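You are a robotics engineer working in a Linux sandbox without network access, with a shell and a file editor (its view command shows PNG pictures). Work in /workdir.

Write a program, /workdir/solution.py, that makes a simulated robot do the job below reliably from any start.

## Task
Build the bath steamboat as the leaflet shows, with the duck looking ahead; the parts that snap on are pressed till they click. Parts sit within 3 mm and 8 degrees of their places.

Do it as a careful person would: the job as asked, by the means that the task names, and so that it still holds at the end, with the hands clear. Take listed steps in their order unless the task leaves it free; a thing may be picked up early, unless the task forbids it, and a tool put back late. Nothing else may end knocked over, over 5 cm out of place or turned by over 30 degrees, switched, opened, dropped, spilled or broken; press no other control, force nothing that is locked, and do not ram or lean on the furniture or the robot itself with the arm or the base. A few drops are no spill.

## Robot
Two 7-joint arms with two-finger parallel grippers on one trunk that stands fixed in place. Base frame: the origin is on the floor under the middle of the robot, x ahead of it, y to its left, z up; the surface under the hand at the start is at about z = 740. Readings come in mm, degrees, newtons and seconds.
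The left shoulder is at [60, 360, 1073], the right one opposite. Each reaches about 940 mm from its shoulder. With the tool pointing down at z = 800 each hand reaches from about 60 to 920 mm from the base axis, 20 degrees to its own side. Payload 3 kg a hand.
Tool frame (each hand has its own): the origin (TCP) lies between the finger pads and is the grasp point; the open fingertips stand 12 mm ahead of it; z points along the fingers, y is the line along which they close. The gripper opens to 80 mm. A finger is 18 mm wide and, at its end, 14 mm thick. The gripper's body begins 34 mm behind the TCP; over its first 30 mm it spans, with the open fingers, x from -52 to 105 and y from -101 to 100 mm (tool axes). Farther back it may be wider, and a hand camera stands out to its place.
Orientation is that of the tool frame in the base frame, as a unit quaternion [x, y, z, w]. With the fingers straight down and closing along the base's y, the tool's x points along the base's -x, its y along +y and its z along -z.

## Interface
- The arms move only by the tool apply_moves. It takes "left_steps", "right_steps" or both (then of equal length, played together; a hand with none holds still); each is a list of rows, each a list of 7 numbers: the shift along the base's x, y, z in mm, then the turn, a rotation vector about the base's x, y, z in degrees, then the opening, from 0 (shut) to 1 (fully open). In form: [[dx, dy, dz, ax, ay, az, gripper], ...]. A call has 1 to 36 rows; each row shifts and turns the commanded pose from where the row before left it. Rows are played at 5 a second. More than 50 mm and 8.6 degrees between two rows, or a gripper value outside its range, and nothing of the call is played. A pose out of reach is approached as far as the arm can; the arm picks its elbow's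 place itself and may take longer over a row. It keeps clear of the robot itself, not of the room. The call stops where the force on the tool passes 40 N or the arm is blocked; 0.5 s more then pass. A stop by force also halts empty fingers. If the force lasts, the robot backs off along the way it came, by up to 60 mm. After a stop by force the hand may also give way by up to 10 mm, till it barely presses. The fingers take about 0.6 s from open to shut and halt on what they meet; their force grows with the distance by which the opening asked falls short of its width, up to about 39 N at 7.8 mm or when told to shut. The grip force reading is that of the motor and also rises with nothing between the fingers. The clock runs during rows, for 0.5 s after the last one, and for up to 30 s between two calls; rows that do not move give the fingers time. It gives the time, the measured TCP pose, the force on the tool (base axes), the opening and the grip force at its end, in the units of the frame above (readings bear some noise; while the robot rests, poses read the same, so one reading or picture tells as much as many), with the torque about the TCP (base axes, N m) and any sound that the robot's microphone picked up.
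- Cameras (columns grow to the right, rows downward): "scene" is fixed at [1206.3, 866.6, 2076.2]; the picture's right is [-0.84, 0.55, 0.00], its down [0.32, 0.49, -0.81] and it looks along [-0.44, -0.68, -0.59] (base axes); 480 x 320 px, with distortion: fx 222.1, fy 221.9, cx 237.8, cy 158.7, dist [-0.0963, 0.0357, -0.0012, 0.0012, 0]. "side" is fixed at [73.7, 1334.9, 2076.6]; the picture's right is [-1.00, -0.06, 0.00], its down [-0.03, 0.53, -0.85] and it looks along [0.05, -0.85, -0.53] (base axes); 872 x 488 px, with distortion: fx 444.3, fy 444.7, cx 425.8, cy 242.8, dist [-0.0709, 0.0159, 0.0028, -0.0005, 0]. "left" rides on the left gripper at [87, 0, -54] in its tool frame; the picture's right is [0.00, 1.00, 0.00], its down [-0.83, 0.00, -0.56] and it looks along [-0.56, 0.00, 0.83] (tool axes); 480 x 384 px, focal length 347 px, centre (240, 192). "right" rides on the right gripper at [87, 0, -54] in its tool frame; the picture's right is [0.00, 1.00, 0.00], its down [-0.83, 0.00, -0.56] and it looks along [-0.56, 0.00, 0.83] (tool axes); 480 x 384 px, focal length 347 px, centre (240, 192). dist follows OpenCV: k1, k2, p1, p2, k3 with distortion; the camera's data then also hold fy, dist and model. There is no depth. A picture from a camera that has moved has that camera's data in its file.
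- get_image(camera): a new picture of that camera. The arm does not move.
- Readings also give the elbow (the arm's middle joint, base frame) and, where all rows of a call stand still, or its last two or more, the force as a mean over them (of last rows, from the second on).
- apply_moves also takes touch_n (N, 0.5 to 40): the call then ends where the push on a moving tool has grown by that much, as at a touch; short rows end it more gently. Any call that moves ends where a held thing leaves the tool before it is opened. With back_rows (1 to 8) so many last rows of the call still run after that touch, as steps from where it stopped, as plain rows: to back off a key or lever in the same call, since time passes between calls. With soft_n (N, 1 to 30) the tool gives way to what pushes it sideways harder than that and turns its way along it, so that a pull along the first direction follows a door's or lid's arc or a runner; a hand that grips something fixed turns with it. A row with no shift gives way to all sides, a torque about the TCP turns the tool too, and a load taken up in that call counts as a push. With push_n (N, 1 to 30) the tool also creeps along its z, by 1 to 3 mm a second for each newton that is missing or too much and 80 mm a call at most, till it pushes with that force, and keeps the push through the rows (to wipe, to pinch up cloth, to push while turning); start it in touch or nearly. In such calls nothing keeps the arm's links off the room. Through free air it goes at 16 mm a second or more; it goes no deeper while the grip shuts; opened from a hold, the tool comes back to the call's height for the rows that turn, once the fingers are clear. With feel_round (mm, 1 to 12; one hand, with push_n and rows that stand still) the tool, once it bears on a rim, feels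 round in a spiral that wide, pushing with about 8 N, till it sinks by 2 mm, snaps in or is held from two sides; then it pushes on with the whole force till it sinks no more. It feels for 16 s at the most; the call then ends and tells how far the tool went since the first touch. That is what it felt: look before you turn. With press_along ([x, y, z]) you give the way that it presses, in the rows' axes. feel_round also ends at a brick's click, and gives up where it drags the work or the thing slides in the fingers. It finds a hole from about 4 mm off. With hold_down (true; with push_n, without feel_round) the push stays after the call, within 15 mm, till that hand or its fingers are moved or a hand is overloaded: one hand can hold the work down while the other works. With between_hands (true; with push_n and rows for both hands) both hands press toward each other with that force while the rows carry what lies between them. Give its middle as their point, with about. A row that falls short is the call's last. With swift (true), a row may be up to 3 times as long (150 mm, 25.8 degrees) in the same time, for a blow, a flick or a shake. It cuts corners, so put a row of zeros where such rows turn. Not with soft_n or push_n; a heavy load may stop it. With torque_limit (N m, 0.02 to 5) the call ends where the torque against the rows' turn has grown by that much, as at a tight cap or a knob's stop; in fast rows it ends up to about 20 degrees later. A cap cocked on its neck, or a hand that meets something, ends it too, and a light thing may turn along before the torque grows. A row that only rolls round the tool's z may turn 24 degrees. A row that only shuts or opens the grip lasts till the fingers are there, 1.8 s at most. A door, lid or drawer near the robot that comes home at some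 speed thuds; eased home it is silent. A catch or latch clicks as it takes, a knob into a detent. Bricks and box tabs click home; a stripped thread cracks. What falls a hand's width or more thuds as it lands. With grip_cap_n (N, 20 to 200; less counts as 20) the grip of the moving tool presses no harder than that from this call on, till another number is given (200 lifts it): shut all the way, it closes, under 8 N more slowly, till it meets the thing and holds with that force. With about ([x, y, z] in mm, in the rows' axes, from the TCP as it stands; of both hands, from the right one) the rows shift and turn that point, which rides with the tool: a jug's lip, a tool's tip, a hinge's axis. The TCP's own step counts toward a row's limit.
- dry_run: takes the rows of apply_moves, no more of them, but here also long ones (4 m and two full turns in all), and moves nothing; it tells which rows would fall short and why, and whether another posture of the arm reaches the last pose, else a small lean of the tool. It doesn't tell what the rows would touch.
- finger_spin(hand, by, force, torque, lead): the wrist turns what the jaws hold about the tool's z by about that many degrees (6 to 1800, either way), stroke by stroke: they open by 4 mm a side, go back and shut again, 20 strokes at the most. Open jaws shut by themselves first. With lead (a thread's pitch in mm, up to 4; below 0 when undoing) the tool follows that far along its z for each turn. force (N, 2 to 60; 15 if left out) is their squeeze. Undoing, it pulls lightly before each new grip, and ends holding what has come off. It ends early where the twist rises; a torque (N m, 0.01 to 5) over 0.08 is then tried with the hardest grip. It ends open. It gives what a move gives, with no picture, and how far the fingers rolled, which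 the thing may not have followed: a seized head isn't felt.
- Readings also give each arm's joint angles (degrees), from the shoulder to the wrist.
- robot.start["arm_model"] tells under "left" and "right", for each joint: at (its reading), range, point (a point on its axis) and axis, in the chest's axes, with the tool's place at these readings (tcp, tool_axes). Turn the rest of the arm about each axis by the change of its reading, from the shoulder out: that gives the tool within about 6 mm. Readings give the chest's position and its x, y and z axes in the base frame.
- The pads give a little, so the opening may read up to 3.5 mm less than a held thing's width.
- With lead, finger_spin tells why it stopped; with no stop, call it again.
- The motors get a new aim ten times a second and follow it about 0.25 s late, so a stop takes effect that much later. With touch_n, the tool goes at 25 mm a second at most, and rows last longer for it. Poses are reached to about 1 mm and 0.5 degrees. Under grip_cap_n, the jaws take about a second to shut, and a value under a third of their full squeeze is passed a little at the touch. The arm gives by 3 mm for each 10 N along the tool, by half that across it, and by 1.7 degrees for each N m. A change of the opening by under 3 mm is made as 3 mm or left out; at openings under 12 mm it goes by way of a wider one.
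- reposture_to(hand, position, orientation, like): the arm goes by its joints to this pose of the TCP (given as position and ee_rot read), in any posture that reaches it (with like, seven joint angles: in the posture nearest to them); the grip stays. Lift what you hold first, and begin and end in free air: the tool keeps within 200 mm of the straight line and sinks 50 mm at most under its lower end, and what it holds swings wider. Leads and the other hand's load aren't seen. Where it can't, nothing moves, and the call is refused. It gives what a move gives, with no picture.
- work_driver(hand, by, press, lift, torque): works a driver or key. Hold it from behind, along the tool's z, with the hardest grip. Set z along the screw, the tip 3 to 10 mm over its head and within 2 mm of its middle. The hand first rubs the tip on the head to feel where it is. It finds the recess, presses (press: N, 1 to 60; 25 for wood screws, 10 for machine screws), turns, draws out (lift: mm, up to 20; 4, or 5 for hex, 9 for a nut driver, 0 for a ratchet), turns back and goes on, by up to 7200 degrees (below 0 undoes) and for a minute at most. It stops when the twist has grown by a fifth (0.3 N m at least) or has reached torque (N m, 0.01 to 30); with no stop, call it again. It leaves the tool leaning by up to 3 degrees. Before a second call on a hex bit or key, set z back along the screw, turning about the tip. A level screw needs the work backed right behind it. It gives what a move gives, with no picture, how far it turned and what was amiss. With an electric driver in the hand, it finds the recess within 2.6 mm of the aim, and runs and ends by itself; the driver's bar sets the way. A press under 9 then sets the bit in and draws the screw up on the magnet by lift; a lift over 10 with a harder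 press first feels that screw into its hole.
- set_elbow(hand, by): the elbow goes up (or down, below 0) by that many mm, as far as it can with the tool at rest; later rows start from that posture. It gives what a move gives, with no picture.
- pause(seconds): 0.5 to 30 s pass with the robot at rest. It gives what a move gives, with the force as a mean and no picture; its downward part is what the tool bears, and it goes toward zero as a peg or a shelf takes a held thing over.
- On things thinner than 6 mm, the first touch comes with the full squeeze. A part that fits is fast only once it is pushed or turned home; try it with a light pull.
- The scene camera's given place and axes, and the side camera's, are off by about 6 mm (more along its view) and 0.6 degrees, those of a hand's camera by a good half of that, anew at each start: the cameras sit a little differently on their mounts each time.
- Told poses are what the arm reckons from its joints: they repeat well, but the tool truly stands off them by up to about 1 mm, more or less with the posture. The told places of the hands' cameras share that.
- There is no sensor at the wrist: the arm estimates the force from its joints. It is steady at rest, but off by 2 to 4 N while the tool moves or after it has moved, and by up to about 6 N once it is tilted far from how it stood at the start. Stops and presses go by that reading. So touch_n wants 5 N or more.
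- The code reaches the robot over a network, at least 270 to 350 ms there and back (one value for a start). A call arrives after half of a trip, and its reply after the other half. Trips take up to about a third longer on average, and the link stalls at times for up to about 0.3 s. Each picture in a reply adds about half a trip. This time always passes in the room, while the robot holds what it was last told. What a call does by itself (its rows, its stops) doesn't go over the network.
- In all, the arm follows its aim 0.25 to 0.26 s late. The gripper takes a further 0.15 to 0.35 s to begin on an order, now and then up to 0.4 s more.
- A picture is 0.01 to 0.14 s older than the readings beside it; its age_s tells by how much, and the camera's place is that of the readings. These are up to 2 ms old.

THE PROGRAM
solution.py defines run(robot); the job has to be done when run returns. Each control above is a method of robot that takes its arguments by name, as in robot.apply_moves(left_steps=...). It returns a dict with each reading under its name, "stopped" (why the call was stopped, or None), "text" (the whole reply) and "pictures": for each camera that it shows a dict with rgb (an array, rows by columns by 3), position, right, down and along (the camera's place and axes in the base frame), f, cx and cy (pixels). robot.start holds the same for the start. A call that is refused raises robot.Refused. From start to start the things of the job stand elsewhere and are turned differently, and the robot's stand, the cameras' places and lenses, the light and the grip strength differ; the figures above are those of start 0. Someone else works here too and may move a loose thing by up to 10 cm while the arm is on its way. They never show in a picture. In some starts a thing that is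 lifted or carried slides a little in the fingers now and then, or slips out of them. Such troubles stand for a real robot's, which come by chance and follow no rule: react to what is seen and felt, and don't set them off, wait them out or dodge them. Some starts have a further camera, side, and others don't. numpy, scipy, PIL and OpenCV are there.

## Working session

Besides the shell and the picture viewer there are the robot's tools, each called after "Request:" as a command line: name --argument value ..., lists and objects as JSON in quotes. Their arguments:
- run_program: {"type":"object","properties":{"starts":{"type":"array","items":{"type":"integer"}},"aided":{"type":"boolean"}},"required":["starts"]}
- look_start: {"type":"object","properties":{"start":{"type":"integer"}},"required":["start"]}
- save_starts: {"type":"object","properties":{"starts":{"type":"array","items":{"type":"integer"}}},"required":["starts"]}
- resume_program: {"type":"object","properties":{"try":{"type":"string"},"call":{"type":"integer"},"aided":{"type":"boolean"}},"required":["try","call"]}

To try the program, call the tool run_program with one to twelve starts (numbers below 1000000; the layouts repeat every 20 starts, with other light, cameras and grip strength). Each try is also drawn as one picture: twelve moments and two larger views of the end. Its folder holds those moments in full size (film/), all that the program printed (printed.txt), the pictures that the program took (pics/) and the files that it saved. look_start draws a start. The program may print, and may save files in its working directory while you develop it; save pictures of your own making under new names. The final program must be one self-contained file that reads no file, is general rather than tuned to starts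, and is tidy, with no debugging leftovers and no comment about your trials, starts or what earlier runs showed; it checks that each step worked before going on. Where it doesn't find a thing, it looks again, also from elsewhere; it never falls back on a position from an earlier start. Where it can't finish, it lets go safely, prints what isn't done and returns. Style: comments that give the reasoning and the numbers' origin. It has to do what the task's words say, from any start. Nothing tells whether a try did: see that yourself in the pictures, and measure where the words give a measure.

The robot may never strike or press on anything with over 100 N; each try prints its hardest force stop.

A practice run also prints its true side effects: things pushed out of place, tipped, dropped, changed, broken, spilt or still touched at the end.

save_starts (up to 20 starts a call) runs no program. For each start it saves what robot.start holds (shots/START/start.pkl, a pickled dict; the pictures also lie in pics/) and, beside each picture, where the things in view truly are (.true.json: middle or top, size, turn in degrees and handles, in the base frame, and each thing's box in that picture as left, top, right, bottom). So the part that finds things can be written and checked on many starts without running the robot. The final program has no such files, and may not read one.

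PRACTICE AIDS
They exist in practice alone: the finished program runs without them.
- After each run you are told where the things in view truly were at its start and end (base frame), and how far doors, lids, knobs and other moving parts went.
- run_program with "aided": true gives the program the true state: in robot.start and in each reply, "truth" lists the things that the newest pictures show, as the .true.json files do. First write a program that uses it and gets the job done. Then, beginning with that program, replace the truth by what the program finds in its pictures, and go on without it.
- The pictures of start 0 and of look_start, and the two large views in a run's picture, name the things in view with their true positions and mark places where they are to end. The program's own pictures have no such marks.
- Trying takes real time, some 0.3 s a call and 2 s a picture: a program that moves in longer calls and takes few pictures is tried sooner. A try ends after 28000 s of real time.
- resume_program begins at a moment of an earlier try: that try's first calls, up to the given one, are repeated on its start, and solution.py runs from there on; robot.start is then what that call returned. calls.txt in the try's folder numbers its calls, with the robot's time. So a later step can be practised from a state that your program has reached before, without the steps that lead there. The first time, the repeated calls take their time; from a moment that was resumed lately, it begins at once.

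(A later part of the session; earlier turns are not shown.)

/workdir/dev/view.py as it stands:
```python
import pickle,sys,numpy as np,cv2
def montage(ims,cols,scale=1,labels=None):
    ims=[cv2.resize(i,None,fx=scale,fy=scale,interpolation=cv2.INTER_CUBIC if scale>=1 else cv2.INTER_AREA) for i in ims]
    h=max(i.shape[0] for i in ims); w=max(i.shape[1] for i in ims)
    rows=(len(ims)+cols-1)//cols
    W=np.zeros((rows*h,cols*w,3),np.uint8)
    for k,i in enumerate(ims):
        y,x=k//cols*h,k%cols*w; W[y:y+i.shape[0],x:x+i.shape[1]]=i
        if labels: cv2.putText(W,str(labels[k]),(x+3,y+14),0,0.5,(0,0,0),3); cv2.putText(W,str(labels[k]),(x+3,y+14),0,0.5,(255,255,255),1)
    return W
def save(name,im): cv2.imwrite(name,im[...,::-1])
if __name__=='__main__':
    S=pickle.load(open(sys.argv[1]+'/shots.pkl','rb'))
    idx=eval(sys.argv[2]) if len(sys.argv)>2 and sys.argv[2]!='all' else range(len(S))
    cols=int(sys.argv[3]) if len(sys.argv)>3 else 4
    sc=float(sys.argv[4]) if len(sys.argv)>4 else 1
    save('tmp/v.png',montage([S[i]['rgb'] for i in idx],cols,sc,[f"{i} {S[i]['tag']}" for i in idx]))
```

View /workdir/tmp/v.png

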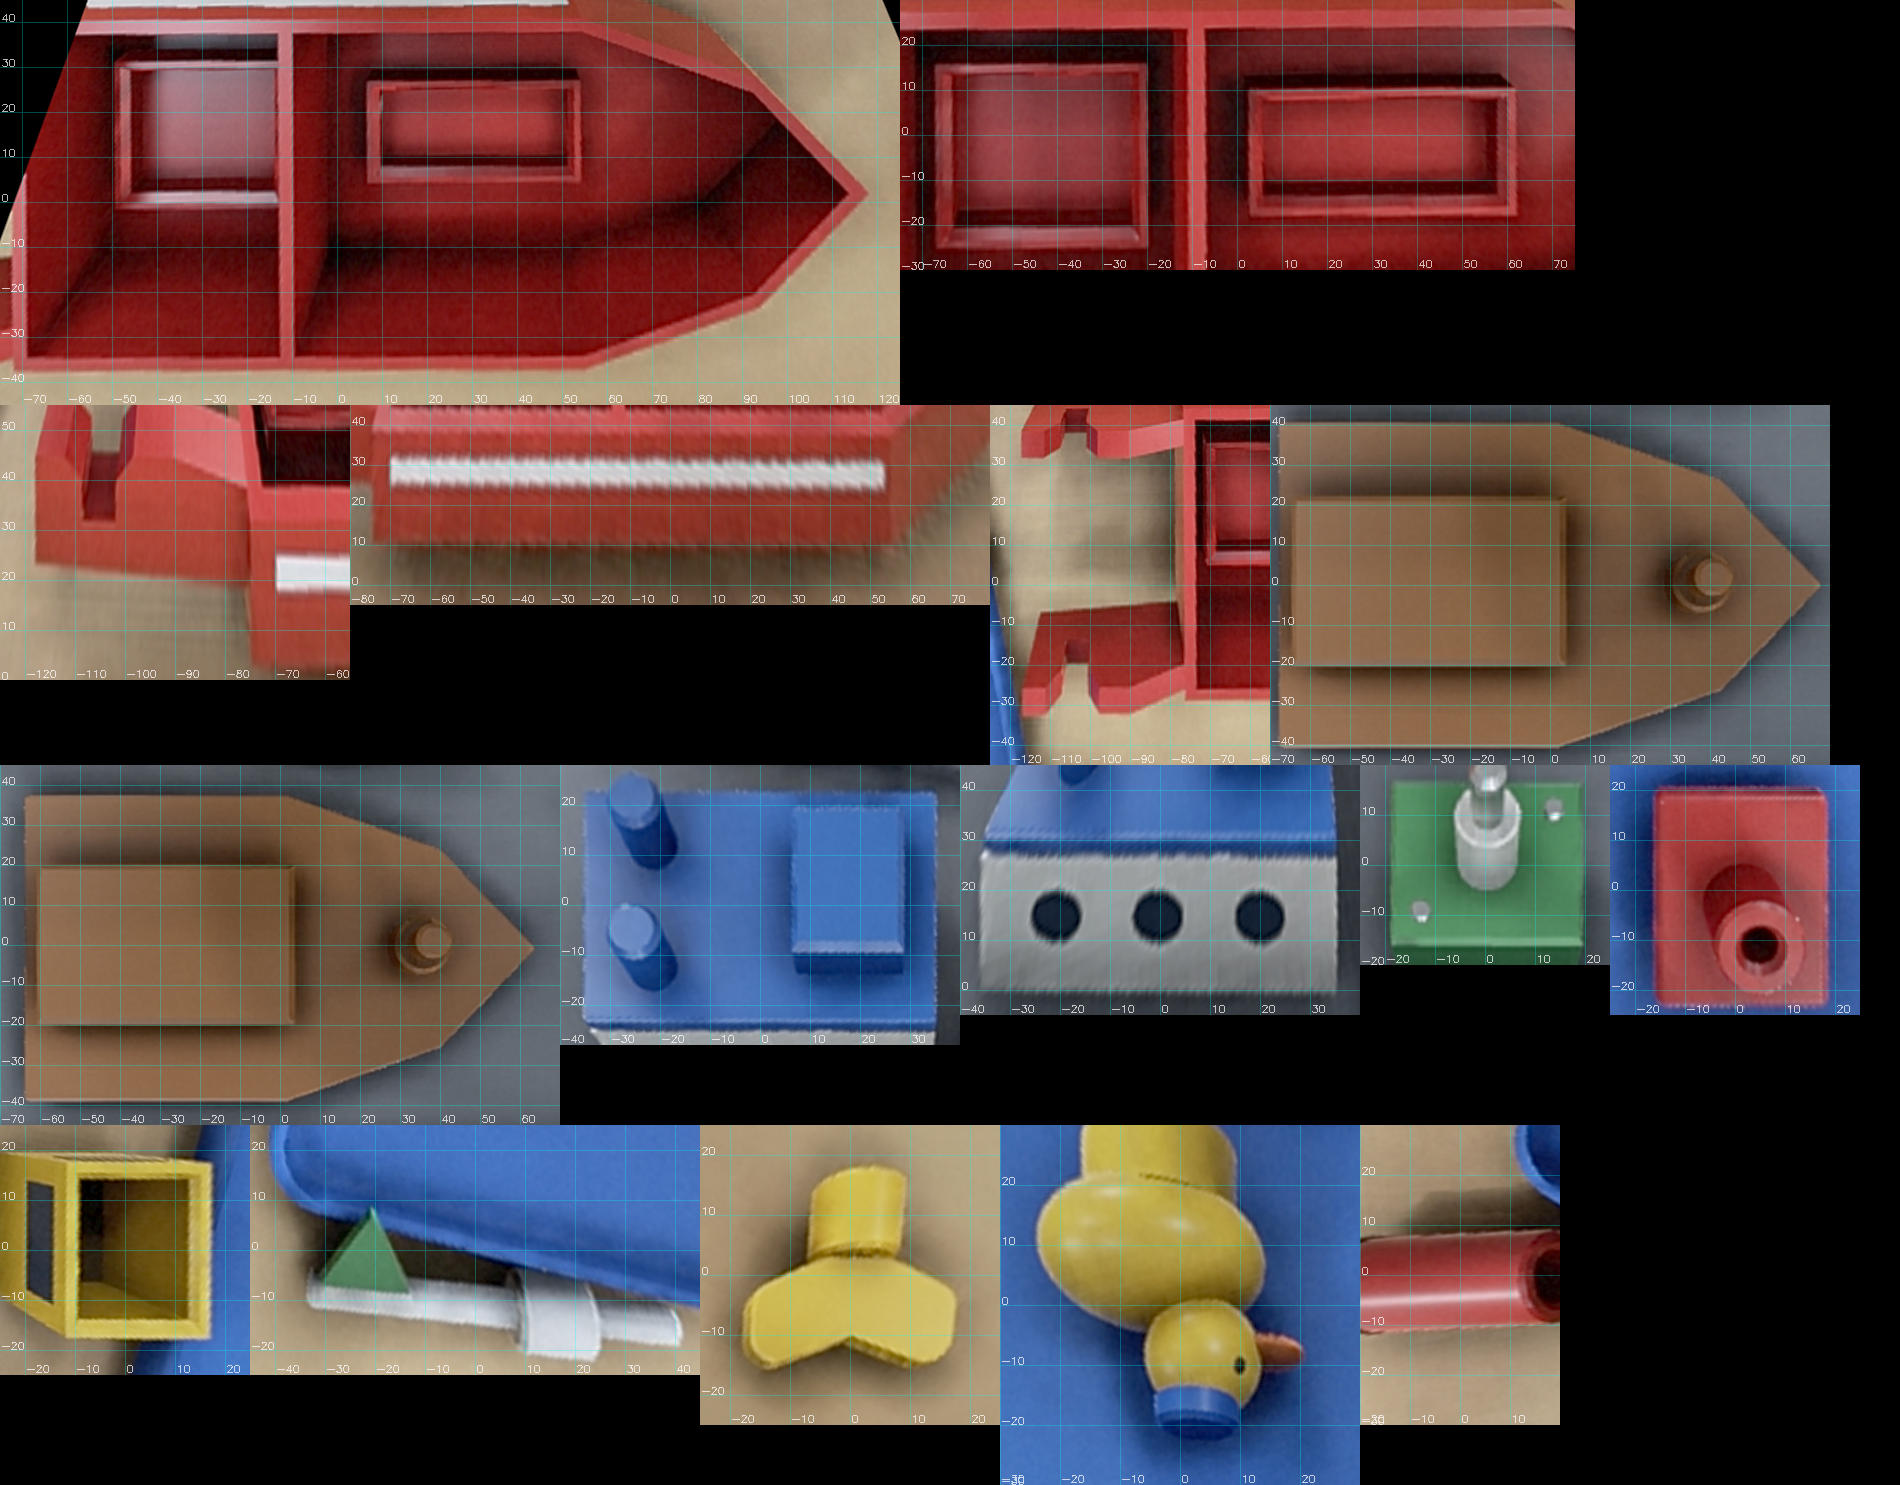

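```bash
cd /workdir; mkdir -p src; cat > src/a_geom.py <<'E'
import itertools

import cv2
import numpy as np
from scipy.spatial import ConvexHull, cKDTree
from scipy.spatial.transform import Rotation

# ======================================================================================
# Poses (4 x 4 matrices, mm and degrees) and shapes made of convex solids
# ======================================================================================

X, Y, Z = np.eye(3)


def unit(v):
    v = np.asarray(v, float)
    return v / np.maximum(np.linalg.norm(v, axis=-1, keepdims=True), 1e-12)


def pose(place=(0, 0, 0), axes=None):
    T = np.eye(4)
    T[:3, 3] = place
    if axes is not None:
        T[:3, :3] = axes
    return T


def shift(x=0.0, y=0.0, z=0.0):
    return pose((x, y, z))


def turn(axis, degrees):
    return pose(axes=Rotation.from_rotvec(unit(axis) * degrees, degrees=True).as_matrix())


def inv(T):
    return pose(-T[:3, :3].T @ T[:3, 3], T[:3, :3].T)


def apply(T, points):
    return np.asarray(points, float) @ T[:3, :3].T + T[:3, 3]


def rotvec(T):
    return Rotation.from_matrix(T[..., :3, :3]).as_rotvec(degrees=True)


def nudge(T, step):
    """T, shifted by step[:3] and turned by the rotation vector step[3:] about its own origin."""
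    return pose(T[:3, 3] + step[:3], Rotation.from_rotvec(step[3:], degrees=True).as_matrix() @ T[:3, :3])


def difference(A, B):
    """The step that nudges B onto A."""
    return np.r_[A[:3, 3] - B[:3, 3], rotvec(A @ inv(B))]


def gap(A, B):
    """How far two poses are apart: (mm, degrees)."""
    step = difference(A, B)
    return np.linalg.norm(step[:3]), np.linalg.norm(step[3:])


def angle_between(a, b):
    return np.degrees(np.arccos(np.clip(unit(a) @ unit(b), -1, 1)))


def heading(v):
    return np.degrees(np.arctan2(v[1], v[0]))


def box(xs, ys, zs):
    return np.array(list(itertools.product(xs, ys, zs)), float)


def prism(outline, zs):
    return np.array([(x, y, z) for z in zs for x, y in outline], float)


def plate(outline, ys):
    """A prism along y; its outline is given as (x, z)."""
    return prism(outline, ys)[:, [0, 2, 1]]


def lathe(*profile, at=(0, 0), sides=20):
    """A solid of revolution about z through the (radius, z) points of its profile."""
    a = np.arange(sides) * 2 * np.pi / sides
    grow = 1 + (np.pi / sides) ** 2 / 3          # the polygon gets the circle's mean width
    return np.vstack([np.c_[at[0] + r * grow * np.cos(a), at[1] + r * grow * np.sin(a), np.full(sides, z)]
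                      for r, z in profile])


def rod(radius, z0, z1, **options):
    return lathe((radius, z0), (radius, z1), **options)


def egg(centre, radii, bands=10):
    up = (np.arange(bands) + 0.5) * np.pi / bands
    ball = lathe(*zip(np.sin(up), np.cos(up)), sides=2 * bands)
    return ball * (1 + (np.pi / 2 / bands) ** 2 / 3) * radii + centre


class Shape:
    """A rigid thing: convex solids, each given as (colour, corner points)."""

    def __init__(self, solids, spacing=1.5):
        self.colours = [colour for colour, _ in solids]
        self.solids = [np.asarray(points, float) for _, points in solids]
        self.corners = np.vstack(self.solids)
        planes, self.faces, edges, first = [], [], [], 0
        for k, points in enumerate(self.solids):
            hull = ConvexHull(points)
            _, some, face_of = np.unique(np.round(hull.equations, 4) + 0.0, axis=0,
                                         return_index=True, return_inverse=True)
            base = sum(map(len, planes))
            planes.append(hull.equations[some])
            for i, neighbours in enumerate(hull.neighbors):
                for corner, j in enumerate(neighbours):
                    if i < j and face_of[i] != face_of[j]:
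                        ends = first + np.delete(hull.simplices[i], corner)
                        edges.append((*ends, base + face_of[i], base + face_of[j], k))
            first += len(points)
        self.plane_start = np.cumsum([0] + [len(p) for p in planes])[:-1]
        self.planes = np.vstack(planes)
        self.middle = (self.corners.min(0) + self.corners.max(0)) / 2
        self.radius = np.linalg.norm(self.corners - self.middle, axis=1).max()
        self._sample_edges(np.array(edges), spacing)

    def _sample_edges(self, edges, spacing):
        a, b = self.corners[edges[:, 0]], self.corners[edges[:, 1]]
        length = np.linalg.norm(b - a, axis=1)
        count = np.maximum(1, np.round(length / spacing)).astype(int)
        which = np.repeat(np.arange(len(edges)), count)
        part = np.concatenate([(np.arange(n) + 0.5) / n for n in count])
        points = a[which] + (b - a)[which] * part[:, None]
        n1, n2 = self.planes[edges[which, 2], :3], self.planes[edges[which, 3], :3]
        solid = edges[which, 4]
        # Where two solids of one colour meet flush, or one is buried in another, no edge shows.
        same = np.equal.outer(self.colours, self.colours)[solid] & (solid[:, None] != np.arange(len(self.solids)))
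        sharp = (n1 * n2).sum(1) < 0.8
        def within(offset): return ((self.depths(points + 0.2 * offset) < 0) & same).any(1)
        flush = sharp & (within(n1 - n2) | within(n2 - n1)) & ~within(n1 + n2)
        keep = ~flush & (self.depths(points).min(1) > -0.25)
        self.edge = dict(point=points, along=unit(b - a)[which], n1=n1, n2=n2, sharp=sharp, solid=solid,
                         length=(length / count)[which], ends=edges[which, :2], part=part)
        self.edge = {key: value[keep] for key, value in self.edge.items()}

    def depths(self, points):
        """For each point and solid: about how far the point is outside (below 0: inside)."""
        return np.maximum.reduceat(points @ self.planes[:, :3].T + self.planes[:, 3], self.plane_start, axis=1)

    def hides(self, eye, points, shrink=0.12):
        """Which points have one of the solids between them and the eye (all in the shape's frame)."""
        hidden = np.zeros(len(points), bool)
        rays = points - eye
        t = np.clip(rays @ (self.middle - eye) / (rays * rays).sum(1), 0, 1)
        near = np.linalg.norm(eye + t[:, None] * rays - self.middle, axis=1) < self.radius
        if near.any():
            start = (self.planes[:, :3] @ eye + self.planes[:, 3] + shrink).astype('f')
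            rate = (rays[near] @ self.planes[:, :3].T).astype('f')
            rate[rate == 0] = 1e-9
            t = -start / rate
            enter = np.maximum.reduceat(np.where(rate < 0, t, 0), self.plane_start, axis=1)
            leave = np.minimum.reduceat(np.where(rate > 0, t, 1), self.plane_start, axis=1)
            hidden[near] = (np.maximum(enter, 0) < np.minimum(leave, 1)).any(1)
        return hidden
E
cat > src/c_see.py <<'E'
# ======================================================================================
# Pictures, and fitting shapes to their edges
# ======================================================================================

# The hand camera's nominal pose in the tool frame (columns: right, down, along).
CAMERA = pose((86.7, 0, -53.9), Rotation.from_matrix([[0, -0.827, -0.562], [1, 0, 0], [0, -0.562, 0.827]]).as_matrix())


class View:
    """One picture with the place of its camera."""

    def __init__(self, picture, mount=np.eye(4)):
        self.rgb = picture['rgb']
        axes = np.array([picture['right'], picture['down'], picture['along']]).T
        self.told = pose(picture['position'], Rotation.from_matrix(axes).as_matrix())
        self.tool = self.told @ inv(CAMERA)
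        self.camera = self.told @ mount
        self.f, self.centre = picture['f'], np.array([picture['cx'], picture['cy']]) - 0.5
        self.size = np.array(self.rgb.shape[1::-1])
        # Colour counts for more than brightness, since shadows change the brightness alone.
        rgb = np.sqrt(self.rgb.astype('f') / 255 + 0.02)
        grey = rgb.mean(2, keepdims=True)
        self.tones = cv2.GaussianBlur(grey + 2.0 * (rgb - grey), (0, 0), 0.6)

    def project(self, points):
        local = apply(inv(self.camera), points)
        return local[..., :2] / np.maximum(local[..., 2:], 1e-3) * self.f + self.centre

    def shows(self, pixels, border=3):
        return ((pixels > border) & (pixels < self.size - 1 - border)).all(-1)

    def on_level(self, pixels, z):
        """Where the rays through these pixels meet the height z."""
        rays = np.c_[(np.reshape(pixels, (-1, 2)) - self.centre) / self.f, np.ones(np.size(pixels) // 2)]
        rays = rays @ self.camera[:3, :3].T
        return self.camera[:3, 3] + rays * ((z - self.camera[2, 3]) / np.minimum(rays[:, 2], -1e-3))[:, None]


def sample(image, pixels):
    flat = pixels.reshape(len(pixels), -1, 2).astype('f')
    values = cv2.remap(image, flat, None, cv2.INTER_LINEAR, borderMode=cv2.BORDER_REPLICATE)
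    return values.reshape(pixels.shape[:-1] + image.shape[2:])


class Edges:
    """The edges that a shape shows in a view, and the steps of colour found across them."""

    def __init__(self, view, shape, T, reach, screens=(), most=500):
        edge, eye = shape.edge, apply(inv(T), view.camera[:3, 3])
        to_eye = unit(eye - edge['point'])
        front1, front2 = (edge['n1'] * to_eye).sum(1), (edge['n2'] * to_eye).sum(1)
        outline = (front1 > 0) != (front2 > 0)
        crease = edge['sharp'] & (np.minimum(front1, front2) > 0.15)
        index = np.flatnonzero((outline | crease) & view.shows(view.project(apply(T, edge['point']))))
        stride = max(1, len(index) // most)
        index = index[::stride]
        index = index[~shape.hides(eye, edge['point'][index])]
        for other, place in screens:
            to_other = inv(place) @ T
            index = index[~other.hides(apply(to_other, eye), apply(to_other, edge['point'][index]))]
        self.view, self.index, self.local, self.outline = view, index, edge['point'][index], outline[index]
        self.pixel = view.project(apply(T, self.local))
        along = view.project(apply(T, self.local + 0.1 * edge['along'][index])) - self.pixel
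        self.length = np.linalg.norm(along, axis=1) * 10 * edge['length'][index] * stride       # px of edge
        along = unit(along)
        outward = view.project(apply(T, self.local + 0.1 * (edge['n1'] + edge['n2'])[index])) - self.pixel
        self.normal = along[:, ::-1] * [1, -1]
        self.normal *= np.where((self.normal * outward).sum(1) < 0, -1, 1)[:, None]
        self.offset, self.strength = np.zeros((2, len(index), 1))
        if len(index):
            self._find_steps(along, int(np.ceil(reach)))

    def _find_steps(self, along, reach):
        """Keeps the three strongest steps on each normal, to a fraction of a pixel."""
        across = np.arange(-reach - 2, reach + 3)
        grid = (self.pixel[:, None, None] + across[:, None, None] * self.normal[:, None, None]
                + np.array([-1.5, 0, 1.5])[:, None] * along[:, None, None])
        profile = sample(self.view.tones, grid).mean(2)
        slope = np.linalg.norm(profile[:, 2:] - profile[:, :-2], axis=2)
        before, here, after = slope[:, :-2], slope[:, 1:-1], slope[:, 2:]
        peak = np.where((here >= before) & (here > after), here, 0)
        fine = across[2:-2] + 0.5 * (before - after) / np.minimum(before - 2 * here + after, -1e-6)
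        best = np.argsort(-peak, axis=1)[:, :3]
        peak = np.take_along_axis(peak, best, 1)
        self.offset = np.where(peak > 0, np.take_along_axis(fine, best, 1), 0)
        # Grain makes steps of about 0.02, a real edge 0.1 and more.
        self.strength = peak ** 2 / (peak ** 2 + 0.07 ** 2) * np.sqrt(peak / (peak[:, :1] + 1e-6))

    def misses(self, T, spread):
        """For the pose T: how far each edge is from the step it likely belongs to (px), and how surely."""
        moved = ((self.view.project(apply(T, self.local)) - self.pixel) * self.normal).sum(1)
        miss = self.offset - moved[:, None]
        odds = self.strength * np.exp(-0.5 * (miss / spread) ** 2)
        total = odds.sum(1) + 1e-9
        return (odds * miss).sum(1) / total, total / (total + 0.3)

    def slopes(self, T):
        """Pixels along the normals for each mm that the points move, and the points themselves."""
        world = apply(T, self.local)
        local = apply(inv(self.view.camera), world)
        depth = local[:, 2:]
        rate = np.c_[self.normal, -(self.normal * local[:, :2]).sum(1) / depth[:, 0]] * self.view.f / depth
        return rate @ self.view.camera[:3, :3].T, world


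def step_slopes(rate, points, origin):
    """Pixels for each of the six parts of a step about origin (see nudge)."""
    return np.c_[rate, np.radians(np.cross(points - origin, rate))]
E
cat > dev/pmodels.py <<'E'
# parametric part models for the dimension fit
def inset(outline,d):
    o=np.array(outline,float); e=unit(np.roll(o,-1,0)-o); n=np.c_[-e[:,1],e[:,0]]; m=np.roll(n,1,0)
    return o+d*(n+m)/(1+(n*m).sum(1))[:,None]
def walls(colour,outline,d,zs):
    o=np.array(outline,float); i=inset(o,d); n=len(o)
    return [(colour,prism([o[k],o[(k+1)%n],i[(k+1)%n],i[k]],zs)) for k in range(n)]
def rect(x,a,b): return [(x-a,-b),(x+a,-b),(x+a,b),(x-a,b)]
def disc(r,T): return apply(T,rod(r,-0.3,0.05,sides=16))
M={}
def model(**d):
    def f(fn): M[fn.__name__]=(fn,d); return fn
    return f
@model(xs=-75,w=40,x1=55,x2=95,y2=26,h=33,t=3,xb=-13.5,tb=1.5,fl=3,mx=-44,ma=22.5,mb=19.5,mh=9,bx=31,ba=28.5,bb=13.5,bh=9,pt=2.5,fy0=29,fy1=35,fz0=15,fz1=17,fz2=32,fx=-90,sx=-105,sw=3.3,sz=26,sc=5.5,sh=36,s0=-70,s1=53,sz0=19,sz1=25)
def hull(p):
    o=[(p.xs,-p.w),(p.x1,-p.w),(p.x2,-p.y2),(119,0),(p.x2,p.y2),(p.x1,p.w),(p.xs,p.w)]
    S=[('red',prism(o,(0,p.fl)))]+walls('red',o,p.t,(p.fl,p.h))+[('red',box((p.xb-p.tb,p.xb+p.tb),(-p.w+p.t,p.w-p.t),(p.fl,p.h)))]
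    S+=walls('red',rect(p.mx,p.ma,p.mb),p.pt,(p.fl,p.mh))+walls('red',rect(p.bx,p.ba,p.bb),p.pt,(p.fl,p.bh))
    for s in(1,-1):
        ys=(s*p.fy0,s*p.fy1)
        S+=[('red',plate([(-119,p.fz1),(p.xs,p.fz0),(p.xs,p.sz),(-119,p.sz)],ys)),
            ('red',plate([(-119,p.sz),(p.sx-p.sw,p.sz),(p.sx-p.sw,p.sh),(p.sx-p.sc,40),(-119,40)],ys)),
            ('red',plate([(p.xs,p.sz),(p.sx+p.sw,p.sz),(p.sx+p.sw,p.sh),(p.sx+p.sc,40),(p.fx,40),(p.xs,p.fz2)],ys)),
            ('white',box((p.s0,p.s1),(s*(p.w-.3),s*(p.w+.3)),(p.sz0,p.sz1)))]
    return S
@model(w=40,x1=3,x2=43,y2=26,z0=5,z1=9,b0=-63,b1=3,bw=20.5,bh=19,px=38,pr=6.5,ph=19,qr=3.8,top=31)
def deck(p):
    o=[(-67,-p.w),(p.x1,-p.w),(p.x2,-p.y2),(67,0),(p.x2,p.y2),(p.x1,p.w),(-67,p.w)]
    return [('brown',prism(o,(p.z0,p.z1))),('brown',box((p.b0,p.b1),(-p.bw,p.bw),(p.z1,p.bh))),
            ('brown',rod(p.pr,p.z1,p.ph,at=(p.px,0))),('brown',lathe((p.qr,p.ph),(p.qr,p.top-1),(p.qr-1,p.top),at=(p.px,0)))]
@model(a=35,b=23,z1=27,z2=30,px=-21,py=11,pr=4.5,top=41,b0=6,b1=28,bw=14,bh=37,hz=14,hr=5,hx=20)
def cabin(p):
    S=[('white',box((-p.a,p.a),(-p.b,p.b),(0,p.z1))),('blue',box((-p.a,p.a),(-p.b,p.b),(p.z1,p.z2))),('blue',box((p.b0,p.b1),(-p.bw,p.bw),(p.z2,p.bh)))]
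    for s in(1,-1):
        S+=[('blue',lathe((p.pr,p.z2),(p.pr,p.top-1),(p.pr-1,p.top),at=(p.px,s*p.py)))]
        S+=[('black',disc(p.hr,shift(x,s*p.b,p.hz)@turn(X,-90*s))) for x in(-p.hx,0,p.hx)]
    return S
@model(a=19,b=16,h=24,r1=6.2,h1=36,r2=3.2,top=46,rx=13,ry=10,rr=1.8)
def motor(p):
    return [('green',box((-p.a,p.a),(-p.b,p.b),(0,p.h))),('white',rod(p.r1,p.h,p.h1)),('steel',lathe((p.r2,p.h1),(p.r2,p.top-1),(p.r2-1,p.top)))]+[('steel',rod(p.rr,p.h,p.h+.6,at=(s*p.rx,s*p.ry),sides=12)) for s in(1,-1)]
@model(a=25,b=10,h=16)
def ballast(p): return [('steel',box((-p.a,p.a),(-p.b,p.b),(0,p.h)))]
@model(R=26,d0=20,d1=23,hr=7,hz=26,hz2=28,ar=3,L=41,pr=25,pt=1)
def wheel(p):
    S=[('steel',rod(p.ar,-p.L,p.L,sides=16))]
    for s in(1,-1): S+=[('orange',rod(p.R,s*p.d0,s*p.d1,sides=32)),('orange',lathe((p.hr,s*p.d1),(p.hr,s*p.hz),(p.hr-2,s*p.hz2)))]
    return S+[('orange',apply(turn(Z,a),box((3,p.pr),(-p.pt,p.pt),(-p.d0,p.d0)))) for a in range(0,360,45)]
@model(a=17,b=21,z0=6,z1=10,r=8,top=24,hr=3.5,sx=0)
def roof(p): return [('red',box((-p.a,p.a),(-p.b,p.b),(p.z0,p.z1))),('red',rod(p.r,p.z1,p.top,at=(p.sx,0))),('black',disc(p.hr,shift(p.sx,0,p.top)))]
@model(a=14,b=17,h=28,t=2.5,w0=12,w1=22,wa=9,wb=12)
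def house(p):
    return walls('yellow',rect(0,p.a,p.b),p.t,(0,p.h))+[('black',box((-p.wa,p.wa),(s*(p.b-.3),s*(p.b+.2)),(p.w0,p.w1))) for s in(1,-1)]+[('black',box((s*(p.a-.3),s*(p.a+.2)),(-p.wb,p.wb),(p.w0,p.w1))) for s in(1,-1)]
@model(r0=3,z0=12,r1=6.5,z1=25,r2=2.8,top=70,f0=52,f1=69,fx=-25,fz=60.5,ft=.8)
def mast(p): return [('white',rod(p.r0,0,p.z0,sides=16)),('white',rod(p.r1,p.z0,p.z1)),('white',rod(p.r2,p.z1,p.top,sides=16)),('green',plate([(-2,p.f0),(-2,p.f1),(p.fx,p.fz)],(-p.ft,p.ft)))]
@model(r=7,h=13,t=3,z0=11.5,z1=22,x2=7,z2=12,x3=16.5,z3=17,x4=17,z4=23,x5=14,z5=26.5,x6=10,z6=26.5,hr=3.3)
def winder(p):
    return [('yellow',rod(p.r,0,p.h)),('black',disc(p.hr,turn(X,180)))]+[('yellow',plate([(0,p.z0),(s*p.x2,p.z2),(s*p.x3,p.z3),(s*p.x4,p.z4),(s*p.x5,p.z5),(s*p.x6,p.z6),(0,p.z1)],(-p.t,p.t))) for s in(1,-1)]
@model(r=12,h=12,bx=-3,bz=17,ba=19,bb=13.5,bc=10,hx=5,hz=30,hr=9,cx=3,cr=6.5,c0=37,top=41,kx=15,kz=29,ka=5,kb=3.5,kc=2.2,sr=4.5,pitch=0)
def duck(p):
    return [('yellow',rod(p.r,0,p.h)),('yellow',apply(shift(p.bx,0,p.bz)@turn(Y,p.pitch),egg((0,0,0),(p.ba,p.bb,p.bc)))),('yellow',egg((p.hx,0,p.hz),(p.hr,)*3,8)),('blue',rod(p.cr,p.c0,p.top,at=(p.cx,0))),('orange',egg((p.kx,0,p.kz),(p.ka,p.kb,p.kc),6)),('black',disc(p.sr,turn(X,180)))]
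@model(r=9,h=35,R=9.5,top=44,hr=5)
def stack(p): return [('red',rod(p.r,0,p.h)),('black',rod(p.R,p.h,p.top)),('black',disc(p.hr,turn(X,180)))]
@model(R=13,r=5,ph=0)
def ring(p):
    c=np.arange(14)*2*np.pi/14; s=np.c_[p.R+p.r*1.015*np.cos(c),0*c,5+p.r*1.015*np.sin(c)]
    return [('orange' if k//3%2==0 else 'white',np.vstack([apply(turn(Z,p.ph+15*j),s) for j in(k,k+1)])) for k in range(24)]
E
cat > dev/dimfit.py <<'E'
import pickle,sys,types,json,os
sys.path.insert(0,'dev')
for f in('src/a_geom.py','src/c_see.py','dev/pmodels.py'): exec(open(f).read())
from view import montage,save
np.set_printoptions(precision=2,suppress=True,linewidth=200)
def build(n,d): return M[n][0](types.SimpleNamespace(**d))
def fingers(w): return Shape([('black',box((-12,12),(s*(w/2-1),s*(w/2+30)),(-40,13.5))) for s in(1,-1)],50)
def overlay(v,shape,T,screens=(),k=None,out=380):
    e=Edges(v,shape,T,3,screens,5000)
    c=v.project(apply(T,shape.corners)); lo,hi=np.maximum(c.min(0),0),np.minimum(c.max(0),v.size); m=(lo+hi)/2; r=(hi-lo).max()/2+6
    k=out/(2*r); A=np.array([[k,0,-(m[0]-r)*k],[0,k,-(m[1]-r)*k]])
    im=(255*(cv2.warpAffine(v.rgb,A,(out,out),flags=cv2.INTER_CUBIC)/255.)**.75).astype(np.uint8)
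    _,w=e.misses(T,.8)
    for p,q in zip(e.pixel,w): cv2.circle(im,tuple(np.int32((p-(m-r))*k*8)),8,(0,255,0) if q>.3 else (255,0,255),-1,cv2.LINE_AA,3)
    return im
def solve(views,bodies,dims,mounts,sched,free=None,jit=True):
    """bodies: dict(name,kind,T,views,prior(T0,sig6), optional hand=True); views: View with .cam"""
    free=list(dims) if free is None else free
    off={v_id:np.zeros(6) for b in bodies for v_id in b['views']}
    d0={n:dict(M[n][1]) for n in dims}
    for reach,spread in sched:
        sh={n:Shape(build(n,dims[n])) for n in {b['kind'] for b in bodies}}
        J={}
        for n in free:
            if n in sh: J[n]=np.stack([(np.vstack([s for _,s in build(n,{**dims[n],k:dims[n][k]+.01})])-sh[n].corners)*100 for k in dims[n]],-1)
        col={};c=0
        for key,m in [(('b',i),6) for i in range(len(bodies))]+[(('m',h),6) for h in mounts]+[(('d',n),len(dims[n])) for n in J]+[(('v',i),6) for i in off]: col[key]=np.arange(c,c+m); c+=m
        H=np.zeros((c,c)); g=np.zeros(c); stat={}
        for i in off: views[i].camera=nudge(views[i].told@mounts[views[i].cam],off[i])
        for bi,b in enumerate(bodies):
            for i in b['views']:
                v=views[i]; s=sh[b['kind']]
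                T=b['T']
                sc=[(fingers(v.width),v.tool)]+[(sh[o['kind']],o['T']) for o in bodies if o is not b and i in o['views']]
                e=Edges(v,s,T,reach,sc,1500)
                if len(e.index)<5: continue
                r,w=e.misses(T,spread); stat.setdefault(b['name'],[]).append(np.average(e.misses(T,.8)[1],weights=e.length))
                rate,P=e.slopes(T); Jc=-step_slopes(rate,P,v.camera[:3,3]); Rc=v.camera[:3,:3]
                A=[step_slopes(rate,P,T[:3,3]),np.c_[Jc[:,:3]@Rc,Jc[:,3:]@Rc],Jc]; ix=[col['b',bi],col['m',v.cam],col['v',i]]
                if b['kind'] in J:
                    en=s.edge['ends'][e.index]; t=s.edge['part'][e.index][:,None,None]
                    A.append(np.einsum('ni,nik->nk',rate@T[:3,:3],J[b['kind']][en[:,0]]*(1-t)+J[b['kind']][en[:,1]]*t)); ix.append(col['d',b['kind']])
                A=np.hstack(A); ix=np.concatenate(ix); w=w*e.length/10/(.5*spread+.2)**2
                H[np.ix_(ix,ix)]+=A.T@(A*w[:,None]); g[ix]+=A.T@(w*r)
        def prior(ix,err,sig): H[ix,ix]+=1/np.array(sig)**2; g[ix]-=err/np.array(sig)**2
        for bi,b in enumerate(bodies): prior(col['b',bi],difference(b['T'],b['T0']),b['sig'])
        for h in mounts: prior(col['m',h],difference(mounts[h],np.eye(4)),[4,4,4,.5,.5,.5])
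        for n in J: prior(col['d',n],np.array([dims[n][k]-d0[n][k] for k in dims[n]]),2.)
        for i in off: prior(col['v',i],off[i],[.15]*3+[.03]*3 if jit else 1e-3)
        x=np.linalg.solve(H,g)
        for bi,b in enumerate(bodies): b['T']=nudge(b['T'],x[col['b',bi]])
        for h in mounts: mounts[h]=mounts[h]@nudge(np.eye(4),x[col['m',h]])
        for n in J:
            for k,d in zip(dims[n],x[col['d',n]]): dims[n][k]+=d
        for i in off: off[i]+=x[col['v',i]]
    for i in off: views[i].camera=nudge(views[i].told@mounts[views[i].cam],off[i])
    return {k:round(np.mean(v),2) for k,v in stat.items()},off
def load(run):
    V=[]
    for s in pickle.load(open(run+'/shots.pkl','rb')):
        v=View(s); v.cam=s['cam']; v.width=s.get('width',80); v.tag=s['tag']; v.raw=s; V.append(v)
    return V
E
cat > dev/fit1.py <<'E'
exec(open('dev/dimfit.py').read())
V=load('runs/005_start0')
mounts={'right':nudge(np.eye(4),np.array([2.25,1.05,-1.77,-0.26,0.01,-0.42])),'left':nudge(np.eye(4),np.array([0.54,-1.34,-2.7,0.08,0.21,0.03]))}
dims={n:dict(M[n][1]) for n in M}
up=[2,2,1,.1,.1,2]; ly=[3,3,3,15,15,15]
def B(kind,c,yaw,z,views,name=None): return dict(name=name or kind,kind=kind,T=shift(c[0],c[1],z)@turn(Z,yaw),views=list(views),sig=up)
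def L(kind,c,R,mid,views,name=None): return dict(name=name or kind,kind=kind,T=shift(*c)@R@shift(*-np.array(mid)),views=list(views),sig=ly)
bodies=[B('hull',(740,-13),79,740,[23,24,25,26,27,28,29,30,31,34,35]),B('deck',(637,302),-90,744,range(0,10)),B('cabin',(790,227),-76,744,[5,7,8,13,14,15,16]),
 B('motor',(710,285),-90,744,[0,1,2,3,5,6,7,8,9,10,13,14,16]),B('ballast',(710,370),-90,744,[0,1,2,5,6,7,9,10,11,12,13]),
 L('wheel',(780,374,770),turn(Z,-90)@turn(X,90),(0,0,0),[5,6,9,10,11,12,13]),
 B('roof',(752,-348),127,744,[36,37,38,39,40,41,42,43,44]),B('house',(554,-249),16,740,[45,46,47]),B('ring',(740,-267),9,744,[36,37,38,39,40,41,42,43,44]),
 L('mast',(854,-368,750),turn(Z,0)@turn(X,95)@turn(Z,-20),(-9,0,35),[50,51,52,43]),
 L('winder',(598,97,746),turn(Z,-55)@turn(X,104),(0,0,13.5),[17,18,19,20]),
 L('duck',(679,-297,756),turn(Z,-46)@turn(X,99)@turn(Z,-25),(-1,0,20.5),[36,37,38,39,41,43]),
 L('stack',(846,-130,749),turn(Z,146)@turn(X,89),(0,0,22),[48,49,26,27,28,24])]
for b in bodies: b['T0']=b['T'].copy()
def show(sel):
    ims=[]
    for n,i in sel:
        b=[b for b in bodies if b['name']==n][0]; ims.append(overlay(V[i],Shape(build(b['kind'],dims[b['kind']])),b['T']))
    save('tmp/v.png',montage(ims,5,1,[f'{n} {i}' for n,i in sel]))
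if len(sys.argv)>1:
    print(solve(V,bodies,dims,mounts,[(10,4)]*4,free=[],jit=False)[0])
    st,off=solve(V,bodies,dims,mounts,[(8,3)]*5+[(5,2)]*5+[(4,1.3)]*5+[(3,.8)]*4); print(st)
    for h in mounts: print(h,difference(mounts[h],np.eye(4)))
    print('view jitter',np.std(list(off.values()),0))
    for b in bodies: print(b['name'],difference(b['T'],b['T0']),' '.join(f'{k}={v:.1f}' for k,v in dims[b['kind']].items()))
    pickle.dump((bodies,dims,mounts),open('tmp/fit1.pkl','wb'))
else:
    for v in V: v.camera=v.told@mounts[v.cam]
show([('hull',26),('hull',30),('hull',27),('deck',2),('cabin',15),('motor',6),('ballast',9),('wheel',13),('roof',43),('house',45),('house',47),('ring',40),('mast',50),('mast',51),('winder',17),('winder',19),('duck',37),('duck',38),('duck',39),('stack',48)])
E
time python3 dev/fit1.py
```

```text
real	0m1.353s
user	0m1.666s
sys	0m0.281s
```

View /workdir/tmp/v.png

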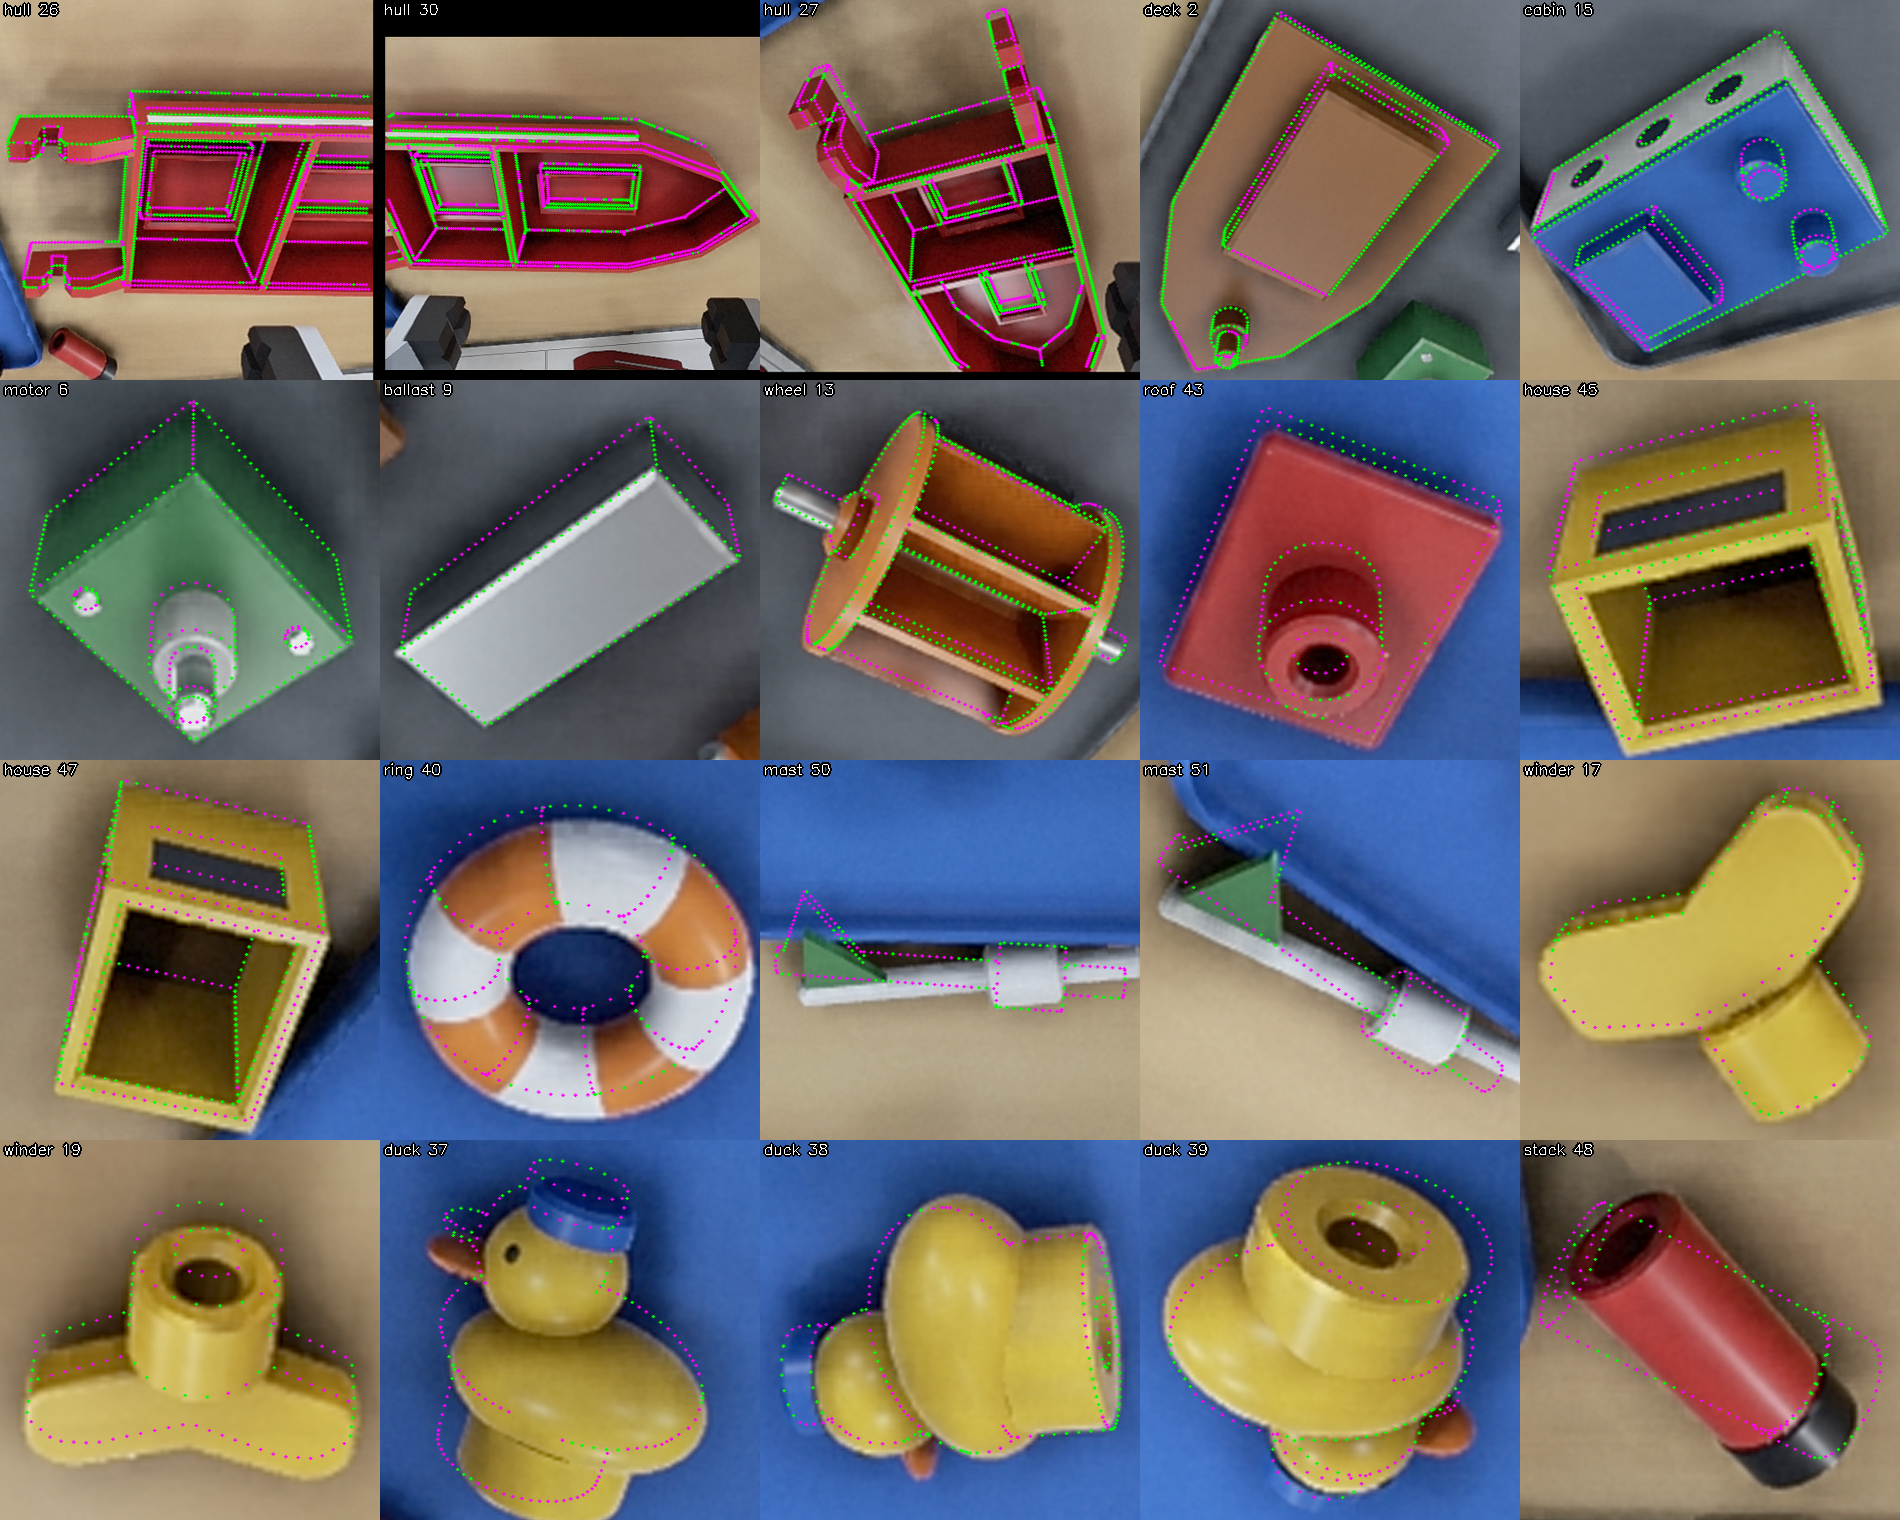

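```bash
cd /workdir; sed -i 's/f0=52,f1=69,fx=-25,fz=60.5/f0=53,f1=69,fx=-25,fz=68.5/; s/@model(R=13,r=5,ph=0)/@model(R=13,r=5,ph=-9)/' dev/pmodels.py
sed -i "s/turn(Z,146)@turn(X,89)/turn(Z,122)@turn(X,89)/; s/L('mast',(854,-368,750),turn(Z,0)@turn(X,95)@turn(Z,-20)/L('mast',(856,-365,750),turn(Z,0)@turn(X,95)@turn(Z,-35)/" dev/fit1.py
python3 - <<'E'
s=open('dev/fit1.py').read()
s=s.replace("    print(solve(V,bodies,dims,mounts,[(10,4)]*4,free=[],jit=False)[0])","    print(solve(V,[b for b in bodies if b['sig'] is up],dims,mounts,[(12,6)]*6+[(8,3)]*4,free=[],jit=False)[0])\n    print(solve(V,bodies,dims,mounts,[(14,6)]*8,free=[],jit=False)[0])")
open('dev/fit1.py','w').write(s)
E
time python3 dev/fit1.py go
```

```text
{'hull': np.float64(0.46), 'deck': np.float64(0.47), 'cabin': np.float64(0.58), 'motor': np.float64(0.59), 'ballast': np.float64(0.51), 'roof': np.float64(0.51), 'house': np.float64(0.55), 'ring': np.float64(0.66)}
{'hull': np.float64(0.43), 'deck': np.float64(0.46), 'cabin': np.float64(0.54), 'motor': np.float64(0.56), 'ballast': np.float64(0.4), 'wheel': np.float64(0.51), 'roof': np.float64(0.49), 'house': np.float64(0.47), 'ring': np.float64(0.62), 'mast': np.float64(0.22), 'winder': np.float64(0.49), 'duck': np.float64(0.3), 'stack': np.float64(0.44)}
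{'hull': np.float64(0.63), 'deck': np.float64(0.67), 'cabin': np.float64(0.7), 'motor': np.float64(0.68), 'ballast': np.float64(0.61), 'wheel': np.float64(0.42), 'roof': np.float64(0.61), 'house': np.float64(0.65), 'ring': np.float64(0.74), 'mast': np.float64(0.62), 'winder': np.float64(0.67), 'duck': np.float64(0.67), 'stack': np.float64(0.69)}
right [ 2.4  -0.94  1.61 -0.1  -0.08 -0.53]
left [ 0.42 -2.16 -1.07  0.13  0.25  0.08]
view jitter [0.1  0.09 0.14 0.01 0.01 0.01]
hull [ 0.56  0.69  3.8  -0.03 -0.05  0.37] xs=-75.9 w=40.1 x1=54.4 x2=94.2 y2=25.9 h=29.1 t=3.2 xb=-13.4 tb=1.7 fl=2.8 mx=-44.3 ma=23.5 mb=17.9 mh=3.9 bx=29.8 ba=28.6 bb=11.9 bh=3.2 pt=0.1 fy0=30.0 fy1=37.0 fz0=9.2 fz1=13.3 fz2=28.4 fx=-100.8 sx=-106.1 sw=3.6 sz=22.1 sc=7.0 sh=29.1 s0=-71.2 s1=52.5 sz0=16.3 sz1=22.9
deck [-0.77 -0.08  0.54  0.1   0.06 -0.04] w=40.0 x1=1.9 x2=42.1 y2=25.9 z0=6.0 z1=9.3 b0=-59.4 b1=3.4 bw=19.5 bh=20.1 px=35.1 pr=6.8 ph=18.9 qr=4.0 top=30.8
cabin [-0.67 -0.38  0.02  0.06  0.05 -0.16] a=35.0 b=23.1 z1=26.7 z2=29.7 px=-21.0 py=12.0 pr=4.9 top=41.0 b0=7.5 b1=28.6 bw=13.5 bh=36.8 hz=14.8 hr=4.8 hx=20.0
motor [-0.73 -0.23  1.19  0.04  0.02 -0.15] a=19.0 b=16.0 h=22.3 r1=5.8 h1=34.7 r2=2.8 top=45.1 rx=12.9 ry=10.0 rr=1.7
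ballast [-0.76 -0.08  2.28 -0.02 -0.12 -0.19] a=25.0 b=9.9 h=13.3
wheel [ 0.13  0.08 -0.7   3.44  3.05  0.56] R=26.4 d0=22.1 d1=22.3 hr=6.6 hz=27.3 hz2=29.8 ar=0.9 L=41.6 pr=25.9 pt=0.3
roof [ 0.2   0.85 -0.49 -0.01 -0.09 -0.01] a=17.2 b=21.2 z0=6.7 z1=8.8 r=7.9 top=22.5 hr=3.2 sx=0.0
house [ 0.08  0.62 -0.45 -0.01 -0.06 -0.29] a=14.1 b=17.1 h=26.9 t=3.2 w0=13.5 w1=23.5 wa=8.9 wb=11.9
ring [ 0.1   0.95 -0.89  0.04 -0.02  4.53] R=13.0 r=5.3 ph=-4.5
mast [-7.29 -0.68 -0.66 -1.33 -7.5   9.26] r0=2.8 z0=16.1 r1=6.3 z1=29.3 r2=3.1 top=70.0 f0=50.5 f1=67.3 fx=-26.8 fz=60.2 ft=0.0
winder [-0.77 -0.3   0.7  -0.5   1.15  0.22] r=6.8 h=10.7 t=2.4 z0=11.0 z1=22.7 x2=6.1 z2=11.2 x3=16.3 z3=15.7 x4=17.0 z4=22.8 x5=14.7 z5=26.2 x6=11.1 z6=26.5 hr=4.5
duck [-1.9   2.5  -0.47 -9.88 -9.15 -3.63] r=11.9 h=12.0 bx=-1.0 bz=15.4 ba=17.9 bb=13.5 bc=10.1 hx=6.8 hz=29.8 hr=9.4 cx=2.3 cr=3.6 c0=36.2 top=39.0 kx=17.6 kz=27.9 ka=6.2 kb=5.9 kc=2.1 sr=5.7 pitch=-0.1
stack [ 0.29  0.01 -0.74 -3.1  -2.77  2.65] r=8.5 h=33.6 R=8.9 top=43.3 hr=8.5
real	0m22.015s
user	0m41.073s
sys	0m0.371s
```

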